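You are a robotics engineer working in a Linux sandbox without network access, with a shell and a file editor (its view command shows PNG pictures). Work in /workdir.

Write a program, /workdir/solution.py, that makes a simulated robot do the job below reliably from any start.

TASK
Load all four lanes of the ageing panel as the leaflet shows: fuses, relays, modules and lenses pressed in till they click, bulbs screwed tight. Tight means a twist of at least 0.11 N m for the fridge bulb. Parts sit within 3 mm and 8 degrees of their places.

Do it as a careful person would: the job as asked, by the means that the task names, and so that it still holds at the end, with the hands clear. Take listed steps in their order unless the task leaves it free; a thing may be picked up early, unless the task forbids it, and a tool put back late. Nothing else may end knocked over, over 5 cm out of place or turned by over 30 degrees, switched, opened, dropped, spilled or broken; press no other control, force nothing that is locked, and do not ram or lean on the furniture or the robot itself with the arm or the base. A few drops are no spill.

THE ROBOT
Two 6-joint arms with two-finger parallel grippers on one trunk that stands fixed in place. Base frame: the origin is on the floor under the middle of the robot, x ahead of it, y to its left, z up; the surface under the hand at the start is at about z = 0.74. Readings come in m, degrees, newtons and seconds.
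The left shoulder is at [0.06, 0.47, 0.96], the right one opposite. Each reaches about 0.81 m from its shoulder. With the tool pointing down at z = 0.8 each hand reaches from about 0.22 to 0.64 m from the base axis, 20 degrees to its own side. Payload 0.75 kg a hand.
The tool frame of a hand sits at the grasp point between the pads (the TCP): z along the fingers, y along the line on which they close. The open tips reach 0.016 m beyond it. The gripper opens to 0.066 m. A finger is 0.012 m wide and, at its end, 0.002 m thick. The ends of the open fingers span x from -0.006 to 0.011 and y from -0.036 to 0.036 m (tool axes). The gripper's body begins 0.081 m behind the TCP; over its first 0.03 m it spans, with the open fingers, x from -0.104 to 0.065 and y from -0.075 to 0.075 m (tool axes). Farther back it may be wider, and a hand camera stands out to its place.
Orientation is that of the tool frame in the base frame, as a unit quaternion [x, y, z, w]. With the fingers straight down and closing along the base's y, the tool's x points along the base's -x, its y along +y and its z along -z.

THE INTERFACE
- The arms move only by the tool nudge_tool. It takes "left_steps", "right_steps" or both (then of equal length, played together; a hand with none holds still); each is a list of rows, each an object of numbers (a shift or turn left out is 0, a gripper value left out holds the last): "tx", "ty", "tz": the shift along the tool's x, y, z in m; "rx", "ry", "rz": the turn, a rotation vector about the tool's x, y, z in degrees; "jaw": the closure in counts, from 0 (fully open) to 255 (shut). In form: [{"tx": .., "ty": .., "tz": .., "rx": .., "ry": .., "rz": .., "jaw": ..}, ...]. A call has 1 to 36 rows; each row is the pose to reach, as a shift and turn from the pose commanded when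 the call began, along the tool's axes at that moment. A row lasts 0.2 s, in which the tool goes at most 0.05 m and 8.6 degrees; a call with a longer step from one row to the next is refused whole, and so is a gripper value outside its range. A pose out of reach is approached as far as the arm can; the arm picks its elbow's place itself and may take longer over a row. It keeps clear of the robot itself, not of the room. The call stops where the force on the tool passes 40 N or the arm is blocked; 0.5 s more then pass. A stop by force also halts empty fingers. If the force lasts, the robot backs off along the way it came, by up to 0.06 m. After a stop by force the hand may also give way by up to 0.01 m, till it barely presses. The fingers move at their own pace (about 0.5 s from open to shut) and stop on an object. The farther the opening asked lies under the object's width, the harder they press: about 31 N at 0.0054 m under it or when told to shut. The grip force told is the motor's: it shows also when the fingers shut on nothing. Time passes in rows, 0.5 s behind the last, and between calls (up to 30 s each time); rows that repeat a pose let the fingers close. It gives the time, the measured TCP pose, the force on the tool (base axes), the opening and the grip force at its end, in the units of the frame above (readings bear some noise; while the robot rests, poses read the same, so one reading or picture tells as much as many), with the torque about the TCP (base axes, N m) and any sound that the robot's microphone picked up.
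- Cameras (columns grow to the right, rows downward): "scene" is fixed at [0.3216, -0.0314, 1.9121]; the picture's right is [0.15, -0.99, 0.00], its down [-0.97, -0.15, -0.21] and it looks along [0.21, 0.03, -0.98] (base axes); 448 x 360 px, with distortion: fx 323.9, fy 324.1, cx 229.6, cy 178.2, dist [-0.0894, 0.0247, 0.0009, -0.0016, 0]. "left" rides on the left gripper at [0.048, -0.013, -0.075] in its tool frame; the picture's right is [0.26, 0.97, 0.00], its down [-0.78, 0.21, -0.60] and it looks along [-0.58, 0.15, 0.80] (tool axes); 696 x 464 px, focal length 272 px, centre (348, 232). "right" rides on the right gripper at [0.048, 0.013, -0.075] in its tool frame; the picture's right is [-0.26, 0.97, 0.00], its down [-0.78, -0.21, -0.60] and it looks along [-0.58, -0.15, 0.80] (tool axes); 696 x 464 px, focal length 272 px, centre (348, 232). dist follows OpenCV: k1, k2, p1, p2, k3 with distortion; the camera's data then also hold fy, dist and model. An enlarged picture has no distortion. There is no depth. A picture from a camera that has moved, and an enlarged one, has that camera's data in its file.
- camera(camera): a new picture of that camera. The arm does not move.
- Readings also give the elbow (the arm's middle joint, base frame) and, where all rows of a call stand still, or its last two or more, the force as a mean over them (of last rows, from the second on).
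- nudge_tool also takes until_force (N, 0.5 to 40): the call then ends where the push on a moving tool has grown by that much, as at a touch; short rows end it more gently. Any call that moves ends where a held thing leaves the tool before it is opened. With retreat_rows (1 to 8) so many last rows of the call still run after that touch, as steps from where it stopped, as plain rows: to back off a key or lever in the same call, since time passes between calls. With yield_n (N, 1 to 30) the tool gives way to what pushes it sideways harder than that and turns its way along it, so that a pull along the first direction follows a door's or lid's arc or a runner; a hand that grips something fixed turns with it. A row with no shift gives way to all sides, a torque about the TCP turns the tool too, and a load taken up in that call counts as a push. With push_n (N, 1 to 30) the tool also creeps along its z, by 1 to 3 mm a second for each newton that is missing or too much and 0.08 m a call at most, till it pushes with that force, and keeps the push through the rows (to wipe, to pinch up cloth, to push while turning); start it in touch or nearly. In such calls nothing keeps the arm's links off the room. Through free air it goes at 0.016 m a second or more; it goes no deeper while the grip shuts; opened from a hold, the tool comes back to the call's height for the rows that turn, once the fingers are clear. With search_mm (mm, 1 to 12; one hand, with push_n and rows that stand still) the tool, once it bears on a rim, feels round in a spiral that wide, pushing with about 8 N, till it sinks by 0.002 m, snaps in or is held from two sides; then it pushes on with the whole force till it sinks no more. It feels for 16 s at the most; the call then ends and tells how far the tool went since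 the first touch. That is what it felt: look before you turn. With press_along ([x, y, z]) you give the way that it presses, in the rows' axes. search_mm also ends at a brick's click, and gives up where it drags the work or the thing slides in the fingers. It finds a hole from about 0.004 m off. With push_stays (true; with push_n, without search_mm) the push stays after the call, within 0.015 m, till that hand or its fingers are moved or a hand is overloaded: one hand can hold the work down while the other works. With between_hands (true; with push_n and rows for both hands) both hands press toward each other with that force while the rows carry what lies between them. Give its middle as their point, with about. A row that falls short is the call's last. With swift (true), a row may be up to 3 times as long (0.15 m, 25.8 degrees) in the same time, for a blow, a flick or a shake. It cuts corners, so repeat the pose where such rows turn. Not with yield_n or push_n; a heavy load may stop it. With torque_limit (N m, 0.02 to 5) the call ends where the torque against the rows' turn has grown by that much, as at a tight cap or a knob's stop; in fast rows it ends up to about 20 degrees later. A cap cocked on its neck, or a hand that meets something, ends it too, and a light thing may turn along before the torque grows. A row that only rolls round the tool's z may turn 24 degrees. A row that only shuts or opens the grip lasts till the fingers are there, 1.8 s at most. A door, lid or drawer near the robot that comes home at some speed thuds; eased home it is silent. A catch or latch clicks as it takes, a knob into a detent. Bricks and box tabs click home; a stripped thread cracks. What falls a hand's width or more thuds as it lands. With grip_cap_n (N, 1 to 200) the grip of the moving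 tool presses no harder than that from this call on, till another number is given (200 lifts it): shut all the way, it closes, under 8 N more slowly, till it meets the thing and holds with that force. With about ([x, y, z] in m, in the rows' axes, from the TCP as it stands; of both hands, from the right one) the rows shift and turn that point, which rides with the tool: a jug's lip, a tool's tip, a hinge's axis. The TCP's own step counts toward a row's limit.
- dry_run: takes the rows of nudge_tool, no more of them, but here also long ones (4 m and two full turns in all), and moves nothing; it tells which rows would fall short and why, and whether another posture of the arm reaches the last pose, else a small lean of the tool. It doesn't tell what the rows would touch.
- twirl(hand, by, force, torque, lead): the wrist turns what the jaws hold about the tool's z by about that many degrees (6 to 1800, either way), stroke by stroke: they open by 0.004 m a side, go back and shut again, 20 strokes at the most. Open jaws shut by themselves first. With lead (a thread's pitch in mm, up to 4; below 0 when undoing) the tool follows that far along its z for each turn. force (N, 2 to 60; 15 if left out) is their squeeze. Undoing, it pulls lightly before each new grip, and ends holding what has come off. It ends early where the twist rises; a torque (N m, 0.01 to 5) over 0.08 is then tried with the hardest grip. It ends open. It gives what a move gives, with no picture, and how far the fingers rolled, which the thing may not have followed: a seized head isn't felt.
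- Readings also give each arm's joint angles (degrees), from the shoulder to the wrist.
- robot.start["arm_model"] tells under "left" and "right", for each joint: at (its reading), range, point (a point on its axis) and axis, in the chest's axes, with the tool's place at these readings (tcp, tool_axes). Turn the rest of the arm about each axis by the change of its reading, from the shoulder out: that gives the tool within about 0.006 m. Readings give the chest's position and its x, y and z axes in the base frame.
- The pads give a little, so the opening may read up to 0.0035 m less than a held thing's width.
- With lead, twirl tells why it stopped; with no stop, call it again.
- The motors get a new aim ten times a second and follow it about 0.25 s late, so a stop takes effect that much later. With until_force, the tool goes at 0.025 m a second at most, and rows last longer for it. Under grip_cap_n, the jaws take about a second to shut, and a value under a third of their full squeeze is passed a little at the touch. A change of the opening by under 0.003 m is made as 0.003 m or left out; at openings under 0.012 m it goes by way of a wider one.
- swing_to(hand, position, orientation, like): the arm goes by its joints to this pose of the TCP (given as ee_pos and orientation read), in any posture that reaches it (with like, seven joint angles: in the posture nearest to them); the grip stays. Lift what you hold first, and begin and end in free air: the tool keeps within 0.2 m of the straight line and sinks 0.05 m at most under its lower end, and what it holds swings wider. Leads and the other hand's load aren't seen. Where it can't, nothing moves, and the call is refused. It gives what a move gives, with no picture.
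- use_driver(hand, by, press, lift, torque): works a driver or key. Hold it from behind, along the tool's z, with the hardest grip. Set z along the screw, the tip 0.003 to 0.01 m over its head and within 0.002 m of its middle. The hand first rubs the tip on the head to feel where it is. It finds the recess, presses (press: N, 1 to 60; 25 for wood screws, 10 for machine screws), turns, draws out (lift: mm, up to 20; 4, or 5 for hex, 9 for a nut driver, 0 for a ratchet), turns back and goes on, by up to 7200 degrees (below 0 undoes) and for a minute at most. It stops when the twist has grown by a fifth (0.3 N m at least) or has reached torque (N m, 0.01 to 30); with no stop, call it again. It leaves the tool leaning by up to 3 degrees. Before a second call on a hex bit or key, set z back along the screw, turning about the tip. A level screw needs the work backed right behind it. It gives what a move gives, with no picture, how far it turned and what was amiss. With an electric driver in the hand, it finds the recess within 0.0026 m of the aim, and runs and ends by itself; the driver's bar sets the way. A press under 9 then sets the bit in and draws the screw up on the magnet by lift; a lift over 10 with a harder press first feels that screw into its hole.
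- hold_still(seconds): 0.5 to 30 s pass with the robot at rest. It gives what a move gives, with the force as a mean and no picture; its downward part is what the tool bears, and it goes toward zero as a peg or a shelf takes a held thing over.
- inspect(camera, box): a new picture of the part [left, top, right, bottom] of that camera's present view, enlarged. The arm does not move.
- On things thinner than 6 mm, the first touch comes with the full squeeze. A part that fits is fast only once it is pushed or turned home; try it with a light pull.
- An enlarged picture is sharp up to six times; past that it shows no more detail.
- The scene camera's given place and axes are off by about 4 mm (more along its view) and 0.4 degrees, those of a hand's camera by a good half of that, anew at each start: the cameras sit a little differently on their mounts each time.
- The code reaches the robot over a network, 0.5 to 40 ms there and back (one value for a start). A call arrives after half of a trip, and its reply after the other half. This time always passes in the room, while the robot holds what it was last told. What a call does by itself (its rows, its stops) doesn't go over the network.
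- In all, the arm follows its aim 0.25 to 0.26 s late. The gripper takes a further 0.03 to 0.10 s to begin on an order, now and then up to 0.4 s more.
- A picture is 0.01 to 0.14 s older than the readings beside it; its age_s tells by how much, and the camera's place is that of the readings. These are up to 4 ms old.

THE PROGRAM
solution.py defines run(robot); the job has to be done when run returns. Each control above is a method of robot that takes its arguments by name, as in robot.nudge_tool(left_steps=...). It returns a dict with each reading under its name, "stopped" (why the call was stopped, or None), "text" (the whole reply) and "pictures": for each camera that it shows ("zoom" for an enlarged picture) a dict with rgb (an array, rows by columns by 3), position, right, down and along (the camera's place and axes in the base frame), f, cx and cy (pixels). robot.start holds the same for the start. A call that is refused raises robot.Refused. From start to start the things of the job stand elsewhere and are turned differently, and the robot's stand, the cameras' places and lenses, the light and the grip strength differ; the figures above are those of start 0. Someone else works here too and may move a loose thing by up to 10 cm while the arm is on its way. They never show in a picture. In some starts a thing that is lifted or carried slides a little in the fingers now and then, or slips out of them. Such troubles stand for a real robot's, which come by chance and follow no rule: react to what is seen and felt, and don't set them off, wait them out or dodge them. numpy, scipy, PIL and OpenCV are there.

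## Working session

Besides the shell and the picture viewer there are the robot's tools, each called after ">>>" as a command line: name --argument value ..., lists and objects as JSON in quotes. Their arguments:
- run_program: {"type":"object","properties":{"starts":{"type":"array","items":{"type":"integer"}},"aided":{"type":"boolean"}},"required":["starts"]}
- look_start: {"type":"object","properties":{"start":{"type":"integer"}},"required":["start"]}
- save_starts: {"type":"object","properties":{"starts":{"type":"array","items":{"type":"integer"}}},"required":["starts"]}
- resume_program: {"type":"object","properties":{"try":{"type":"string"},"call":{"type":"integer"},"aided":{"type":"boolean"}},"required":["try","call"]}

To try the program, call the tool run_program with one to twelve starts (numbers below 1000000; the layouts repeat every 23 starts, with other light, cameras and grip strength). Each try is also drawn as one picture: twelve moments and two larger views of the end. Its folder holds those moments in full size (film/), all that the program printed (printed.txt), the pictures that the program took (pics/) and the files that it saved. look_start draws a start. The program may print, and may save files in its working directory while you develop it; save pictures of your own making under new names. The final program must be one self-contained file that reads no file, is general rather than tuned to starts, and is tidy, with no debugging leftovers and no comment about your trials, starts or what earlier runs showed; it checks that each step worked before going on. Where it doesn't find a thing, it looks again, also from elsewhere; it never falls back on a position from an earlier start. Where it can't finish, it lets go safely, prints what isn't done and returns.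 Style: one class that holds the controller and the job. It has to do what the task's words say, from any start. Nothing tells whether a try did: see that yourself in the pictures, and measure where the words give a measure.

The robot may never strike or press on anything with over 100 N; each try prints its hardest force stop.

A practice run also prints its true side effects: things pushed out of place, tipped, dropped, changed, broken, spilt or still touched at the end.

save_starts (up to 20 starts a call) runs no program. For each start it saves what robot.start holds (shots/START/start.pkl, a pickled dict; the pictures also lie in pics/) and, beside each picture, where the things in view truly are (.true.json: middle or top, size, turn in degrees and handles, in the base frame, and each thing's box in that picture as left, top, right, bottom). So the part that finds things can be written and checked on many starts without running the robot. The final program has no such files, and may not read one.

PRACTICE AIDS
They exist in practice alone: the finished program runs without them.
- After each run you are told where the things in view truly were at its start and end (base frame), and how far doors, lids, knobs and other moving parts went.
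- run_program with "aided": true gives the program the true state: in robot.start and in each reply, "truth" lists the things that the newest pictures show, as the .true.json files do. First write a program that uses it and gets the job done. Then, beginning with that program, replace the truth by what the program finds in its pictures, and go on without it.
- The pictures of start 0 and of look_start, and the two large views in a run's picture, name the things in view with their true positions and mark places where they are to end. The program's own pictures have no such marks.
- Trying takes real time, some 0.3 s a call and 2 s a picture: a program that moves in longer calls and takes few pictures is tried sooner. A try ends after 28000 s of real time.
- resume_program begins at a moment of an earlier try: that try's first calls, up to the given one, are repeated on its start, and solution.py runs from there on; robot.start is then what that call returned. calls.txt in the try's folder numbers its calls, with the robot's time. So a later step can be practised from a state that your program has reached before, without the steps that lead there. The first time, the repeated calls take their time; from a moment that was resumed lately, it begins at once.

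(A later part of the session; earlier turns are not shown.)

>>> run_program --starts '[236,238,239,240,241,242,243,244,245,246,249,247]' --aided false

```text
start 236: the program ran to its end; ended at 1867 s after 1137 calls; force stops 0; side effects: none; picture: runs/043_start236/film.png
truly, at the start (base frame, m): banded fuse middle [0.547, 0.312, 0.753], turned 11.0 degrees; banded fuse middle [0.558, 0.255, 0.753], turned 11.0 degrees; banded fuse middle [0.569, 0.201, 0.753], turned 11.0 degrees; banded fuse middle [0.581, 0.142, 0.753], turned 11.0 degrees; blue relay middle [0.364, 0.18, 0.758], turned -94.0 degrees; black relay middle [0.386, 0.073, 0.758], turned -98.0 degrees; black relay middle [0.446, 0.171, 0.758], turned -60.0 degrees; blue relay middle [0.441, 0.233, 0.758], turned -121.0 degrees; chip module middle [0.508, -0.328, 0.746], turned -91.0 degrees; chip module middle [0.489, -0.395, 0.746], turned -110.0 degrees; chip module middle [0.377, -0.34, 0.746], turned -93.0 degrees; chip module middle [0.485, -0.501, 0.746], turned -56.0 degrees; clear lens middle [0.643, -0.296, 0.751], turned -94.0 degrees; orange lens middle [0.72, -0.394, 0.751], turned -82.0 degrees; clear lens middle [0.608, -0.39, 0.751], turned -97.0 degrees; orange lens middle [0.635, -0.488, 0.751], turned -116.0 degrees
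truly, at the end (base frame, m): banded fuse middle [0.521, 0.004, 0.775], turned -90.0 degrees; banded fuse middle [0.521, -0.066, 0.775], turned -90.0 degrees; banded fuse middle [0.521, -0.135, 0.775], turned -90.0 degrees; banded fuse middle [0.521, -0.205, 0.775], turned -90.0 degrees; blue relay middle [0.563, -0.204, 0.783], turned -89.0 degrees; black relay middle [0.563, -0.134, 0.783], turned -89.0 degrees; black relay middle [0.562, -0.065, 0.782], turned -91.0 degrees; blue relay middle [0.563, 0.005, 0.782], turned 91.0 degrees; chip module middle [0.469, 0.005, 0.771], turned -89.0 degrees; chip module middle [0.469, -0.135, 0.771], turned 90.0 degrees; clear lens middle [0.469, 0.005, 0.776], turned -90.0 degrees; orange lens middle [0.469, -0.065, 0.776], turned -91.0 degrees; clear lens middle [0.469, -0.135, 0.776], turned 90.0 degrees; orange lens middle [0.469, -0.205, 0.776], turned 90.0 degrees; fridge bulb middle [0.611, 0.005, 0.799], turned -137.0 degrees; fridge bulb middle [0.611, -0.065, 0.799], turned -166.0 degrees
All four lanes are loaded.

start 238: the program ran to its end; ended at 1960 s after 1177 calls; force stops 0; side effects: none; picture: runs/043_start238/film.png
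truly, at the start (base frame, m): banded fuse middle [0.578, 0.293, 0.753], turned -2.0 degrees; banded fuse middle [0.576, 0.235, 0.753], turned -2.0 degrees; banded fuse middle [0.574, 0.179, 0.753], turned -2.0 degrees; banded fuse middle [0.573, 0.119, 0.753], turned -2.0 degrees; blue relay middle [0.441, 0.292, 0.758], turned -115.0 degrees; black relay middle [0.366, 0.162, 0.758], turned -95.0 degrees; black relay middle [0.434, 0.168, 0.758], turned -72.0 degrees; blue relay middle [0.505, 0.232, 0.758], turned -104.0 degrees; chip module middle [0.52, -0.341, 0.746], turned -82.0 degrees; chip module middle [0.417, -0.359, 0.746], turned -116.0 degrees; chip module middle [0.511, -0.459, 0.746], turned -67.0 degrees; chip module middle [0.427, -0.51, 0.746], turned -92.0 degrees; clear lens middle [0.677, -0.319, 0.751], turned -120.0 degrees; orange lens middle [0.687, -0.435, 0.751], turned -125.0 degrees; clear lens middle [0.596, -0.407, 0.751], turned -113.0 degrees; orange lens middle [0.568, -0.555, 0.751], turned -52.0 degrees
truly, at the end (base frame, m): banded fuse middle [0.521, 0.004, 0.775], turned -90.0 degrees; banded fuse middle [0.521, -0.065, 0.775], turned -90.0 degrees; banded fuse middle [0.521, -0.136, 0.775], turned -90.0 degrees; banded fuse middle [0.521, -0.206, 0.775], turned -90.0 degrees; blue relay middle [0.564, 0.006, 0.783], turned 91.0 degrees; black relay middle [0.562, -0.135, 0.783], turned -89.0 degrees; black relay middle [0.563, -0.065, 0.783], turned -91.0 degrees; blue relay middle [0.563, -0.205, 0.782], turned 91.0 degrees; chip module middle [0.469, 0.005, 0.771], turned -90.0 degrees; chip module middle [0.469, -0.135, 0.771], turned -90.0 degrees; clear lens middle [0.469, 0.005, 0.776], turned 90.0 degrees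; orange lens middle [0.469, -0.065, 0.776], turned 89.0 degrees; clear lens middle [0.469, -0.135, 0.776], turned 90.0 degrees; orange lens middle [0.469, -0.205, 0.776], turned -90.0 degrees; fridge bulb middle [0.611, 0.005, 0.799], turned -162.0 degrees; fridge bulb middle [0.611, -0.065, 0.799], turned -164.0 degrees
All four lanes are loaded.

start 239: the program ran to its end; ended at 2039 s after 1246 calls; force stops 0; side effects: none; picture: runs/043_start239/film.png
truly, at the start (base frame, m): banded fuse middle [0.565, 0.336, 0.753], turned 1.0 degrees; banded fuse middle [0.566, 0.278, 0.753], turned 1.0 degrees; banded fuse middle [0.566, 0.222, 0.753], turned 1.0 degrees; banded fuse middle [0.567, 0.162, 0.753], turned 1.0 degrees; blue relay middle [0.381, 0.303, 0.758], turned -58.0 degrees; black relay middle [0.434, 0.15, 0.758], turned -97.0 degrees; black relay middle [0.536, 0.111, 0.758], turned -85.0 degrees; blue relay middle [0.49, 0.159, 0.758], turned -53.0 degrees; chip module middle [0.455, -0.312, 0.746], turned -90.0 degrees; chip module middle [0.384, -0.304, 0.746], turned -63.0 degrees; chip module middle [0.483, -0.406, 0.746], turned -95.0 degrees; chip module middle [0.433, -0.515, 0.746], turned -130.0 degrees; clear lens middle [0.548, -0.328, 0.751], turned -85.0 degrees; orange lens middle [0.552, -0.465, 0.751], turned -83.0 degrees; clear lens middle [0.689, -0.393, 0.751], turned -67.0 degrees; orange lens middle [0.705, -0.548, 0.751], turned -94.0 degrees
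truly, at the end (base frame, m): banded fuse middle [0.521, 0.006, 0.775], turned -90.0 degrees; banded fuse middle [0.521, -0.066, 0.775], turned -90.0 degrees; banded fuse middle [0.521, -0.136, 0.775], turned -90.0 degrees; banded fuse middle [0.521, -0.204, 0.775], turned -90.0 degrees; blue relay middle [0.563, 0.006, 0.783], turned -89.0 degrees; black relay middle [0.563, -0.065, 0.782], turned -92.0 degrees; black relay middle [0.562, -0.135, 0.783], turned -90.0 degrees; blue relay middle [0.563, -0.205, 0.782], turned -90.0 degrees; chip module middle [0.469, 0.005, 0.771], turned -90.0 degrees; chip module middle [0.469, -0.135, 0.771], turned -90.0 degrees; clear lens middle [0.469, 0.005, 0.776], turned -89.0 degrees; orange lens middle [0.469, -0.065, 0.776], turned -90.0 degrees; clear lens middle [0.469, -0.135, 0.776], turned -91.0 degrees; orange lens middle [0.469, -0.205, 0.776], turned -90.0 degrees; fridge bulb middle [0.611, 0.005, 0.799], turned -90.0 degrees; fridge bulb middle [0.611, -0.065, 0.799], turned -164.0 degrees
All four lanes are loaded.

start 240: the program ran to its end; ended at 1880 s after 1120 calls; force stops 0; side effects: none; picture: runs/043_start240/film.png
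truly, at the start (base frame, m): banded fuse middle [0.545, 0.341, 0.753], turned 1.0 degrees; banded fuse middle [0.546, 0.283, 0.753], turned 1.0 degrees; banded fuse middle [0.548, 0.227, 0.753], turned 1.0 degrees; banded fuse middle [0.549, 0.167, 0.753], turned 1.0 degrees; blue relay middle [0.403, 0.244, 0.758], turned -71.0 degrees; black relay middle [0.371, 0.06, 0.758], turned -77.0 degrees; black relay middle [0.36, 0.111, 0.758], turned -65.0 degrees; blue relay middle [0.464, 0.273, 0.758], turned -88.0 degrees; chip module middle [0.437, -0.319, 0.746], turned -106.0 degrees; chip module middle [0.528, -0.318, 0.746], turned -79.0 degrees; chip module middle [0.438, -0.404, 0.746], turned -86.0 degrees; chip module middle [0.518, -0.42, 0.746], turned -90.0 degrees; clear lens middle [0.671, -0.343, 0.751], turned -66.0 degrees; orange lens middle [0.647, -0.454, 0.751], turned -83.0 degrees; clear lens middle [0.589, -0.381, 0.751], turned -90.0 degrees; orange lens middle [0.5, -0.544, 0.751], turned -106.0 degrees
truly, at the end (base frame, m): banded fuse middle [0.521, 0.004, 0.775], turned -90.0 degrees; banded fuse middle [0.521, -0.066, 0.775], turned -90.0 degrees; banded fuse middle [0.521, -0.135, 0.775], turned -90.0 degrees; banded fuse middle [0.521, -0.205, 0.775], turned -90.0 degrees; blue relay middle [0.563, -0.205, 0.782], turned -89.0 degrees; black relay middle [0.563, -0.135, 0.783], turned -89.0 degrees; black relay middle [0.563, -0.066, 0.783], turned -91.0 degrees; blue relay middle [0.563, 0.006, 0.783], turned -89.0 degrees; chip module middle [0.469, 0.005, 0.771], turned -90.0 degrees; chip module middle [0.469, -0.135, 0.771], turned -90.0 degrees; clear lens middle [0.469, 0.005, 0.776], turned -91.0 degrees; orange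 lens middle [0.469, -0.065, 0.776], turned -90.0 degrees; clear lens middle [0.469, -0.135, 0.776], turned -90.0 degrees; orange lens middle [0.469, -0.205, 0.776], turned 90.0 degrees; fridge bulb middle [0.611, 0.005, 0.799], turned -137.0 degrees; fridge bulb middle [0.611, -0.065, 0.799], turned -143.0 degrees
All four lanes are loaded.

start 241: the program ran to its end; ended at 1965 s after 1174 calls; force stops 0; side effects: none; picture: runs/043_start241/film.png
truly, at the start (base frame, m): banded fuse middle [0.554, 0.309, 0.753], turned -4.0 degrees; banded fuse middle [0.55, 0.251, 0.753], turned -4.0 degrees; banded fuse middle [0.546, 0.196, 0.753], turned -4.0 degrees; banded fuse middle [0.542, 0.136, 0.753], turned -4.0 degrees; blue relay middle [0.405, 0.307, 0.758], turned -60.0 degrees; black relay middle [0.396, 0.107, 0.758], turned -120.0 degrees; black relay middle [0.466, 0.102, 0.758], turned -69.0 degrees; blue relay middle [0.383, 0.229, 0.758], turned -94.0 degrees; chip module middle [0.519, -0.334, 0.746], turned -125.0 degrees; chip module middle [0.422, -0.335, 0.746], turned -51.0 degrees; chip module middle [0.448, -0.434, 0.746], turned -56.0 degrees; chip module middle [0.491, -0.531, 0.746], turned -60.0 degrees; clear lens middle [0.657, -0.321, 0.751], turned -110.0 degrees; orange lens middle [0.671, -0.479, 0.751], turned -124.0 degrees; clear lens middle [0.662, -0.395, 0.751], turned -109.0 degrees; orange lens middle [0.584, -0.549, 0.751], turned -80.0 degrees
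truly, at the end (base frame, m): banded fuse middle [0.521, 0.005, 0.775], turned -90.0 degrees; banded fuse middle [0.521, -0.065, 0.775], turned -90.0 degrees; banded fuse middle [0.521, -0.135, 0.775], turned -90.0 degrees; banded fuse middle [0.521, -0.205, 0.775], turned -90.0 degrees; blue relay middle [0.564, 0.006, 0.783], turned -89.0 degrees; black relay middle [0.563, -0.065, 0.783], turned 89.0 degrees; black relay middle [0.563, -0.135, 0.782], turned -92.0 degrees; blue relay middle [0.563, -0.205, 0.782], turned 91.0 degrees; chip module middle [0.469, 0.005, 0.771], turned 89.0 degrees; chip module middle [0.469, -0.135, 0.771], turned -90.0 degrees; clear lens middle [0.469, 0.005, 0.776], turned 91.0 degrees; orange lens middle [0.469, -0.065, 0.776], turned 90.0 degrees; clear lens middle [0.469, -0.135, 0.776], turned 90.0 degrees; orange lens middle [0.469, -0.205, 0.776], turned -90.0 degrees; fridge bulb middle [0.611, 0.005, 0.799], turned -150.0 degrees; fridge bulb middle [0.611, -0.065, 0.799], turned -179.0 degrees
All four lanes are loaded.

start 242: the program ran to its end; ended at 2046 s after 1234 calls; force stops 0; side effects: none; picture: runs/043_start242/film.png
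truly, at the start (base frame, m): banded fuse middle [0.557, 0.295, 0.753], turned 2.0 degrees; banded fuse middle [0.558, 0.237, 0.753], turned 2.0 degrees; banded fuse middle [0.56, 0.181, 0.753], turned 2.0 degrees; banded fuse middle [0.562, 0.121, 0.753], turned 2.0 degrees; blue relay middle [0.415, 0.172, 0.758], turned -110.0 degrees; black relay middle [0.364, 0.137, 0.758], turned -121.0 degrees; black relay middle [0.493, 0.171, 0.758], turned -95.0 degrees; blue relay middle [0.428, 0.235, 0.758], turned -105.0 degrees; chip module middle [0.444, -0.331, 0.746], turned -56.0 degrees; chip module middle [0.51, -0.392, 0.746], turned -96.0 degrees; chip module middle [0.418, -0.482, 0.746], turned -71.0 degrees; chip module middle [0.395, -0.404, 0.746], turned -80.0 degrees; clear lens middle [0.658, -0.318, 0.751], turned -67.0 degrees; orange lens middle [0.673, -0.494, 0.751], turned -96.0 degrees; clear lens middle [0.572, -0.337, 0.751], turned -81.0 degrees; orange lens middle [0.588, -0.463, 0.751], turned -95.0 degrees
truly, at the end (base frame, m): banded fuse middle [0.521, 0.005, 0.775], turned -90.0 degrees; banded fuse middle [0.521, -0.066, 0.775], turned -90.0 degrees; banded fuse middle [0.521, -0.135, 0.775], turned -90.0 degrees; banded fuse middle [0.521, -0.205, 0.775], turned -90.0 degrees; blue relay middle [0.563, -0.205, 0.782], turned 91.0 degrees; black relay middle [0.563, -0.135, 0.783], turned 91.0 degrees; black relay middle [0.563, -0.066, 0.783], turned -91.0 degrees; blue relay middle [0.563, 0.005, 0.782], turned 90.0 degrees; chip module middle [0.469, 0.005, 0.771], turned -90.0 degrees; chip module middle [0.469, -0.135, 0.771], turned -90.0 degrees; clear lens middle [0.469, 0.005, 0.776], turned -90.0 degrees; orange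 lens middle [0.469, -0.065, 0.776], turned -90.0 degrees; clear lens middle [0.469, -0.135, 0.776], turned -90.0 degrees; orange lens middle [0.469, -0.205, 0.776], turned -91.0 degrees; fridge bulb middle [0.611, 0.005, 0.799], turned -59.0 degrees; fridge bulb middle [0.611, -0.065, 0.799], turned -163.0 degrees
All four lanes are loaded.

start 243: the program ran to its end; ended at 2285 s after 1294 calls; force stops 1, the hardest at 40 N; side effects: none; picture: runs/043_start243/film.png
truly, at the start (base frame, m): banded fuse middle [0.575, 0.34, 0.753], turned -5.0 degrees; banded fuse middle [0.57, 0.282, 0.753], turned -5.0 degrees; banded fuse middle [0.565, 0.227, 0.753], turned -5.0 degrees; banded fuse middle [0.56, 0.167, 0.753], turned -5.0 degrees; blue relay middle [0.38, 0.298, 0.758], turned -109.0 degrees; black relay middle [0.395, 0.122, 0.758], turned -110.0 degrees; black relay middle [0.498, 0.109, 0.758], turned -102.0 degrees; blue relay middle [0.373, 0.222, 0.758], turned -90.0 degrees; chip module middle [0.441, -0.303, 0.746], turned -89.0 degrees; chip module middle [0.402, -0.377, 0.746], turned -119.0 degrees; chip module middle [0.495, -0.379, 0.746], turned -122.0 degrees; chip module middle [0.466, -0.529, 0.746], turned -104.0 degrees; clear lens middle [0.575, -0.322, 0.751], turned -115.0 degrees; orange lens middle [0.497, -0.464, 0.751], turned -52.0 degrees; clear lens middle [0.667, -0.308, 0.751], turned -103.0 degrees; orange lens middle [0.683, -0.451, 0.751], turned -60.0 degrees
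truly, at the end (base frame, m): banded fuse middle [0.521, 0.005, 0.775], turned -90.0 degrees; banded fuse middle [0.521, -0.065, 0.775], turned -90.0 degrees; banded fuse middle [0.521, -0.136, 0.775], turned -90.0 degrees; banded fuse middle [0.521, -0.206, 0.775], turned -90.0 degrees; blue relay middle [0.563, 0.006, 0.783], turned 91.0 degrees; black relay middle [0.563, -0.065, 0.782], turned 88.0 degrees; black relay middle [0.562, -0.135, 0.783], turned 90.0 degrees; blue relay middle [0.563, -0.205, 0.782], turned -89.0 degrees; chip module middle [0.469, -0.135, 0.771], turned 90.0 degrees; chip module middle [0.469, 0.005, 0.771], turned -89.0 degrees; clear lens middle [0.469, 0.005, 0.776], turned 89.0 degrees; orange lens middle [0.469, -0.065, 0.776], turned -91.0 degrees; clear lens middle [0.469, -0.135, 0.776], turned -91.0 degrees; orange lens middle [0.469, -0.205, 0.776], turned -91.0 degrees; fridge bulb middle [0.611, 0.005, 0.799], turned -105.0 degrees; fridge bulb middle [0.611, -0.065, 0.799], turned -179.0 degrees
All four lanes are loaded.

start 244: the program ran to its end; ended at 1984 s after 1237 calls; force stops 0; side effects: none; picture: runs/043_start244/film.png
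truly, at the start (base frame, m): banded fuse middle [0.574, 0.308, 0.753], turned -4.0 degrees; banded fuse middle [0.57, 0.25, 0.753], turned -4.0 degrees; banded fuse middle [0.566, 0.194, 0.753], turned -4.0 degrees; banded fuse middle [0.562, 0.134, 0.753], turned -4.0 degrees; blue relay middle [0.358, 0.17, 0.758], turned -55.0 degrees; black relay middle [0.409, 0.13, 0.758], turned -95.0 degrees; black relay middle [0.492, 0.164, 0.758], turned -110.0 degrees; blue relay middle [0.412, 0.229, 0.758], turned -57.0 degrees; chip module middle [0.486, -0.309, 0.746], turned -86.0 degrees; chip module middle [0.39, -0.373, 0.746], turned -94.0 degrees; chip module middle [0.514, -0.443, 0.746], turned -94.0 degrees; chip module middle [0.493, -0.533, 0.746], turned -104.0 degrees; clear lens middle [0.595, -0.328, 0.751], turned -56.0 degrees; orange lens middle [0.516, -0.383, 0.751], turned -83.0 degrees; clear lens middle [0.677, -0.362, 0.751], turned -101.0 degrees; orange lens middle [0.568, -0.558, 0.751], turned -74.0 degrees
truly, at the end (base frame, m): banded fuse middle [0.521, 0.005, 0.775], turned -90.0 degrees; banded fuse middle [0.521, -0.065, 0.775], turned -90.0 degrees; banded fuse middle [0.521, -0.135, 0.775], turned -90.0 degrees; banded fuse middle [0.521, -0.205, 0.775], turned -90.0 degrees; blue relay middle [0.563, -0.205, 0.783], turned -90.0 degrees; black relay middle [0.563, -0.135, 0.782], turned 89.0 degrees; black relay middle [0.563, -0.065, 0.782], turned -91.0 degrees; blue relay middle [0.563, 0.006, 0.783], turned -89.0 degrees; chip module middle [0.469, 0.005, 0.771], turned -90.0 degrees; chip module middle [0.469, -0.135, 0.771], turned -90.0 degrees; clear lens middle [0.469, 0.005, 0.776], turned -90.0 degrees; orange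 lens middle [0.469, -0.065, 0.776], turned -91.0 degrees; clear lens middle [0.469, -0.135, 0.776], turned -91.0 degrees; orange lens middle [0.469, -0.205, 0.776], turned -91.0 degrees; fridge bulb middle [0.611, 0.005, 0.799], turned -178.0 degrees; fridge bulb middle [0.611, -0.065, 0.799], turned -177.0 degrees
All four lanes are loaded.

start 245: the program ran to its end; ended at 2178 s after 1377 calls; force stops 0; side effects: none; picture: runs/043_start245/film.png
truly, at the start (base frame, m): banded fuse middle [0.538, 0.33, 0.753], turned 0.0 degrees; banded fuse middle [0.539, 0.272, 0.753], turned 0.0 degrees; banded fuse middle [0.539, 0.216, 0.753], turned 0.0 degrees; banded fuse middle [0.539, 0.156, 0.753], turned 0.0 degrees; blue relay middle [0.365, 0.26, 0.758], turned -123.0 degrees; black relay middle [0.429, 0.171, 0.758], turned -101.0 degrees; black relay middle [0.382, 0.037, 0.758], turned -103.0 degrees; blue relay middle [0.599, 0.259, 0.758], turned -96.0 degrees; chip module middle [0.512, -0.308, 0.746], turned -112.0 degrees; chip module middle [0.376, -0.316, 0.746], turned -116.0 degrees; chip module middle [0.463, -0.378, 0.746], turned -97.0 degrees; chip module middle [0.463, -0.453, 0.746], turned -109.0 degrees; clear lens middle [0.632, -0.296, 0.751], turned -95.0 degrees; orange lens middle [0.723, -0.467, 0.751], turned -60.0 degrees; clear lens middle [0.628, -0.401, 0.751], turned -102.0 degrees; orange lens middle [0.583, -0.529, 0.751], turned -69.0 degrees
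truly, at the end (base frame, m): banded fuse middle [0.521, 0.005, 0.775], turned -90.0 degrees; banded fuse middle [0.521, -0.066, 0.775], turned -90.0 degrees; banded fuse middle [0.521, -0.135, 0.775], turned -90.0 degrees; banded fuse middle [0.521, -0.206, 0.775], turned -90.0 degrees; blue relay middle [0.563, 0.004, 0.783], turned 89.0 degrees; black relay middle [0.562, -0.065, 0.783], turned 89.0 degrees; black relay middle [0.563, -0.135, 0.782], turned 91.0 degrees; blue relay middle [0.563, -0.205, 0.782], turned -90.0 degrees; chip module middle [0.469, 0.005, 0.771], turned 90.0 degrees; chip module middle [0.469, -0.135, 0.771], turned -90.0 degrees; clear lens middle [0.469, 0.005, 0.776], turned 90.0 degrees; orange lens middle [0.469, -0.065, 0.776], turned -90.0 degrees; clear lens middle [0.469, -0.135, 0.776], turned 90.0 degrees; orange lens middle [0.469, -0.205, 0.776], turned -90.0 degrees; fridge bulb middle [0.611, 0.005, 0.799], turned -48.0 degrees; fridge bulb middle [0.611, -0.065, 0.799], turned -148.0 degrees
All four lanes are loaded.

start 246: the program ran to its end; ended at 2155 s after 1166 calls; force stops 0; side effects: none; picture: runs/043_start246/film.png
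truly, at the start (base frame, m): banded fuse middle [0.541, 0.314, 0.753], turned 7.0 degrees; banded fuse middle [0.549, 0.256, 0.753], turned 7.0 degrees; banded fuse middle [0.556, 0.201, 0.753], turned 7.0 degrees; banded fuse middle [0.563, 0.141, 0.753], turned 7.0 degrees; blue relay middle [0.364, 0.18, 0.758], turned -97.0 degrees; black relay middle [0.423, 0.207, 0.758], turned -113.0 degrees; black relay middle [0.397, 0.115, 0.758], turned -124.0 degrees; blue relay middle [0.48, 0.214, 0.758], turned -103.0 degrees; chip module middle [0.463, -0.329, 0.746], turned -69.0 degrees; chip module middle [0.381, -0.327, 0.746], turned -124.0 degrees; chip module middle [0.485, -0.429, 0.746], turned -89.0 degrees; chip module middle [0.361, -0.437, 0.746], turned -104.0 degrees; clear lens middle [0.577, -0.313, 0.751], turned -75.0 degrees; orange lens middle [0.509, -0.487, 0.751], turned -114.0 degrees; clear lens middle [0.572, -0.412, 0.751], turned -99.0 degrees; orange lens middle [0.718, -0.495, 0.751], turned -55.0 degrees
truly, at the end (base frame, m): banded fuse middle [0.521, 0.005, 0.775], turned -90.0 degrees; banded fuse middle [0.521, -0.066, 0.775], turned -90.0 degrees; banded fuse middle [0.521, -0.135, 0.775], turned -90.0 degrees; banded fuse middle [0.521, -0.205, 0.775], turned -90.0 degrees; blue relay middle [0.563, -0.204, 0.783], turned -89.0 degrees; black relay middle [0.563, -0.065, 0.782], turned 88.0 degrees; black relay middle [0.563, -0.135, 0.782], turned 91.0 degrees; blue relay middle [0.563, 0.006, 0.783], turned 91.0 degrees; chip module middle [0.469, 0.005, 0.771], turned 89.0 degrees; chip module middle [0.469, -0.135, 0.771], turned -90.0 degrees; clear lens middle [0.469, 0.005, 0.776], turned -90.0 degrees; orange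 lens middle [0.469, -0.065, 0.776], turned 90.0 degrees; clear lens middle [0.469, -0.135, 0.776], turned -91.0 degrees; orange lens middle [0.469, -0.205, 0.776], turned -90.0 degrees; fridge bulb middle [0.611, 0.005, 0.799], turned -91.0 degrees; fridge bulb middle [0.611, -0.065, 0.799], turned 178.0 degrees
All four lanes are loaded.

start 249: the program ran to its end; ended at 1996 s after 1165 calls; force stops 0; side effects: none; picture: runs/043_start249/film.png
truly, at the start (base frame, m): banded fuse middle [0.552, 0.303, 0.753], turned -1.0 degrees; banded fuse middle [0.551, 0.245, 0.753], turned -1.0 degrees; banded fuse middle [0.551, 0.189, 0.753], turned -1.0 degrees; banded fuse middle [0.55, 0.129, 0.753], turned -1.0 degrees; blue relay middle [0.425, 0.251, 0.758], turned -84.0 degrees; black relay middle [0.38, 0.149, 0.758], turned -91.0 degrees; black relay middle [0.617, 0.109, 0.758], turned -91.0 degrees; blue relay middle [0.427, 0.189, 0.758], turned -97.0 degrees; chip module middle [0.386, -0.259, 0.746], turned -74.0 degrees; chip module middle [0.497, -0.387, 0.746], turned -79.0 degrees; chip module middle [0.501, -0.332, 0.746], turned -77.0 degrees; chip module middle [0.415, -0.547, 0.746], turned -103.0 degrees; clear lens middle [0.586, -0.331, 0.751], turned -54.0 degrees; orange lens middle [0.542, -0.468, 0.751], turned -127.0 degrees; clear lens middle [0.703, -0.322, 0.751], turned -113.0 degrees; orange lens middle [0.734, -0.436, 0.751], turned -116.0 degrees
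truly, at the end (base frame, m): banded fuse middle [0.521, 0.005, 0.775], turned -90.0 degrees; banded fuse middle [0.521, -0.065, 0.775], turned -90.0 degrees; banded fuse middle [0.521, -0.135, 0.775], turned -90.0 degrees; banded fuse middle [0.521, -0.205, 0.775], turned -90.0 degrees; blue relay middle [0.563, 0.006, 0.783], turned -89.0 degrees; black relay middle [0.563, -0.066, 0.783], turned -89.0 degrees; black relay middle [0.562, -0.135, 0.783], turned -91.0 degrees; blue relay middle [0.563, -0.204, 0.783], turned 91.0 degrees; chip module middle [0.469, 0.005, 0.771], turned -90.0 degrees; chip module middle [0.469, -0.135, 0.771], turned -90.0 degrees; clear lens middle [0.469, 0.005, 0.776], turned -91.0 degrees; orange lens middle [0.469, -0.065, 0.776], turned 89.0 degrees; clear lens middle [0.469, -0.135, 0.776], turned 90.0 degrees; orange lens middle [0.469, -0.205, 0.776], turned 90.0 degrees; fridge bulb middle [0.611, 0.005, 0.799], turned -88.0 degrees; fridge bulb middle [0.611, -0.065, 0.799], turned 165.0 degrees
All four lanes are loaded.

start 247: the program ran to its end; ended at 1814 s after 1076 calls; force stops 0; side effects: none; picture: runs/043_start247/film.png
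truly, at the start (base frame, m): banded fuse middle [0.582, 0.291, 0.753], turned -4.0 degrees; banded fuse middle [0.578, 0.233, 0.753], turned -4.0 degrees; banded fuse middle [0.574, 0.178, 0.753], turned -4.0 degrees; banded fuse middle [0.57, 0.118, 0.753], turned -4.0 degrees; blue relay middle [0.387, 0.261, 0.758], turned -98.0 degrees; black relay middle [0.375, 0.054, 0.758], turned -55.0 degrees; black relay middle [0.429, 0.095, 0.758], turned -88.0 degrees; blue relay middle [0.346, 0.155, 0.758], turned -128.0 degrees; chip module middle [0.519, -0.34, 0.746], turned -84.0 degrees; chip module middle [0.448, -0.334, 0.746], turned -116.0 degrees; chip module middle [0.428, -0.483, 0.746], turned -110.0 degrees; chip module middle [0.469, -0.531, 0.746], turned -88.0 degrees; clear lens middle [0.659, -0.325, 0.751], turned -105.0 degrees; orange lens middle [0.502, -0.421, 0.751], turned -125.0 degrees; clear lens middle [0.652, -0.404, 0.751], turned -82.0 degrees; orange lens middle [0.698, -0.556, 0.751], turned -124.0 degrees
truly, at the end (base frame, m): banded fuse middle [0.521, 0.005, 0.775], turned -90.0 degrees; banded fuse middle [0.521, -0.066, 0.775], turned -90.0 degrees; banded fuse middle [0.521, -0.135, 0.775], turned -90.0 degrees; banded fuse middle [0.521, -0.205, 0.775], turned -90.0 degrees; blue relay middle [0.563, 0.005, 0.782], turned 90.0 degrees; black relay middle [0.562, -0.134, 0.783], turned -91.0 degrees; black relay middle [0.563, -0.064, 0.783], turned -89.0 degrees; blue relay middle [0.563, -0.205, 0.783], turned 91.0 degrees; chip module middle [0.469, 0.005, 0.771], turned 90.0 degrees; chip module middle [0.469, -0.135, 0.771], turned -90.0 degrees; clear lens middle [0.469, 0.005, 0.776], turned 90.0 degrees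; orange lens middle [0.469, -0.065, 0.776], turned 89.0 degrees; clear lens middle [0.469, -0.135, 0.776], turned -91.0 degrees; orange lens middle [0.469, -0.205, 0.776], turned 90.0 degrees; fridge bulb middle [0.611, 0.005, 0.799], turned -48.0 degrees; fridge bulb middle [0.611, -0.065, 0.799], turned -154.0 degrees
All four lanes are loaded.
```

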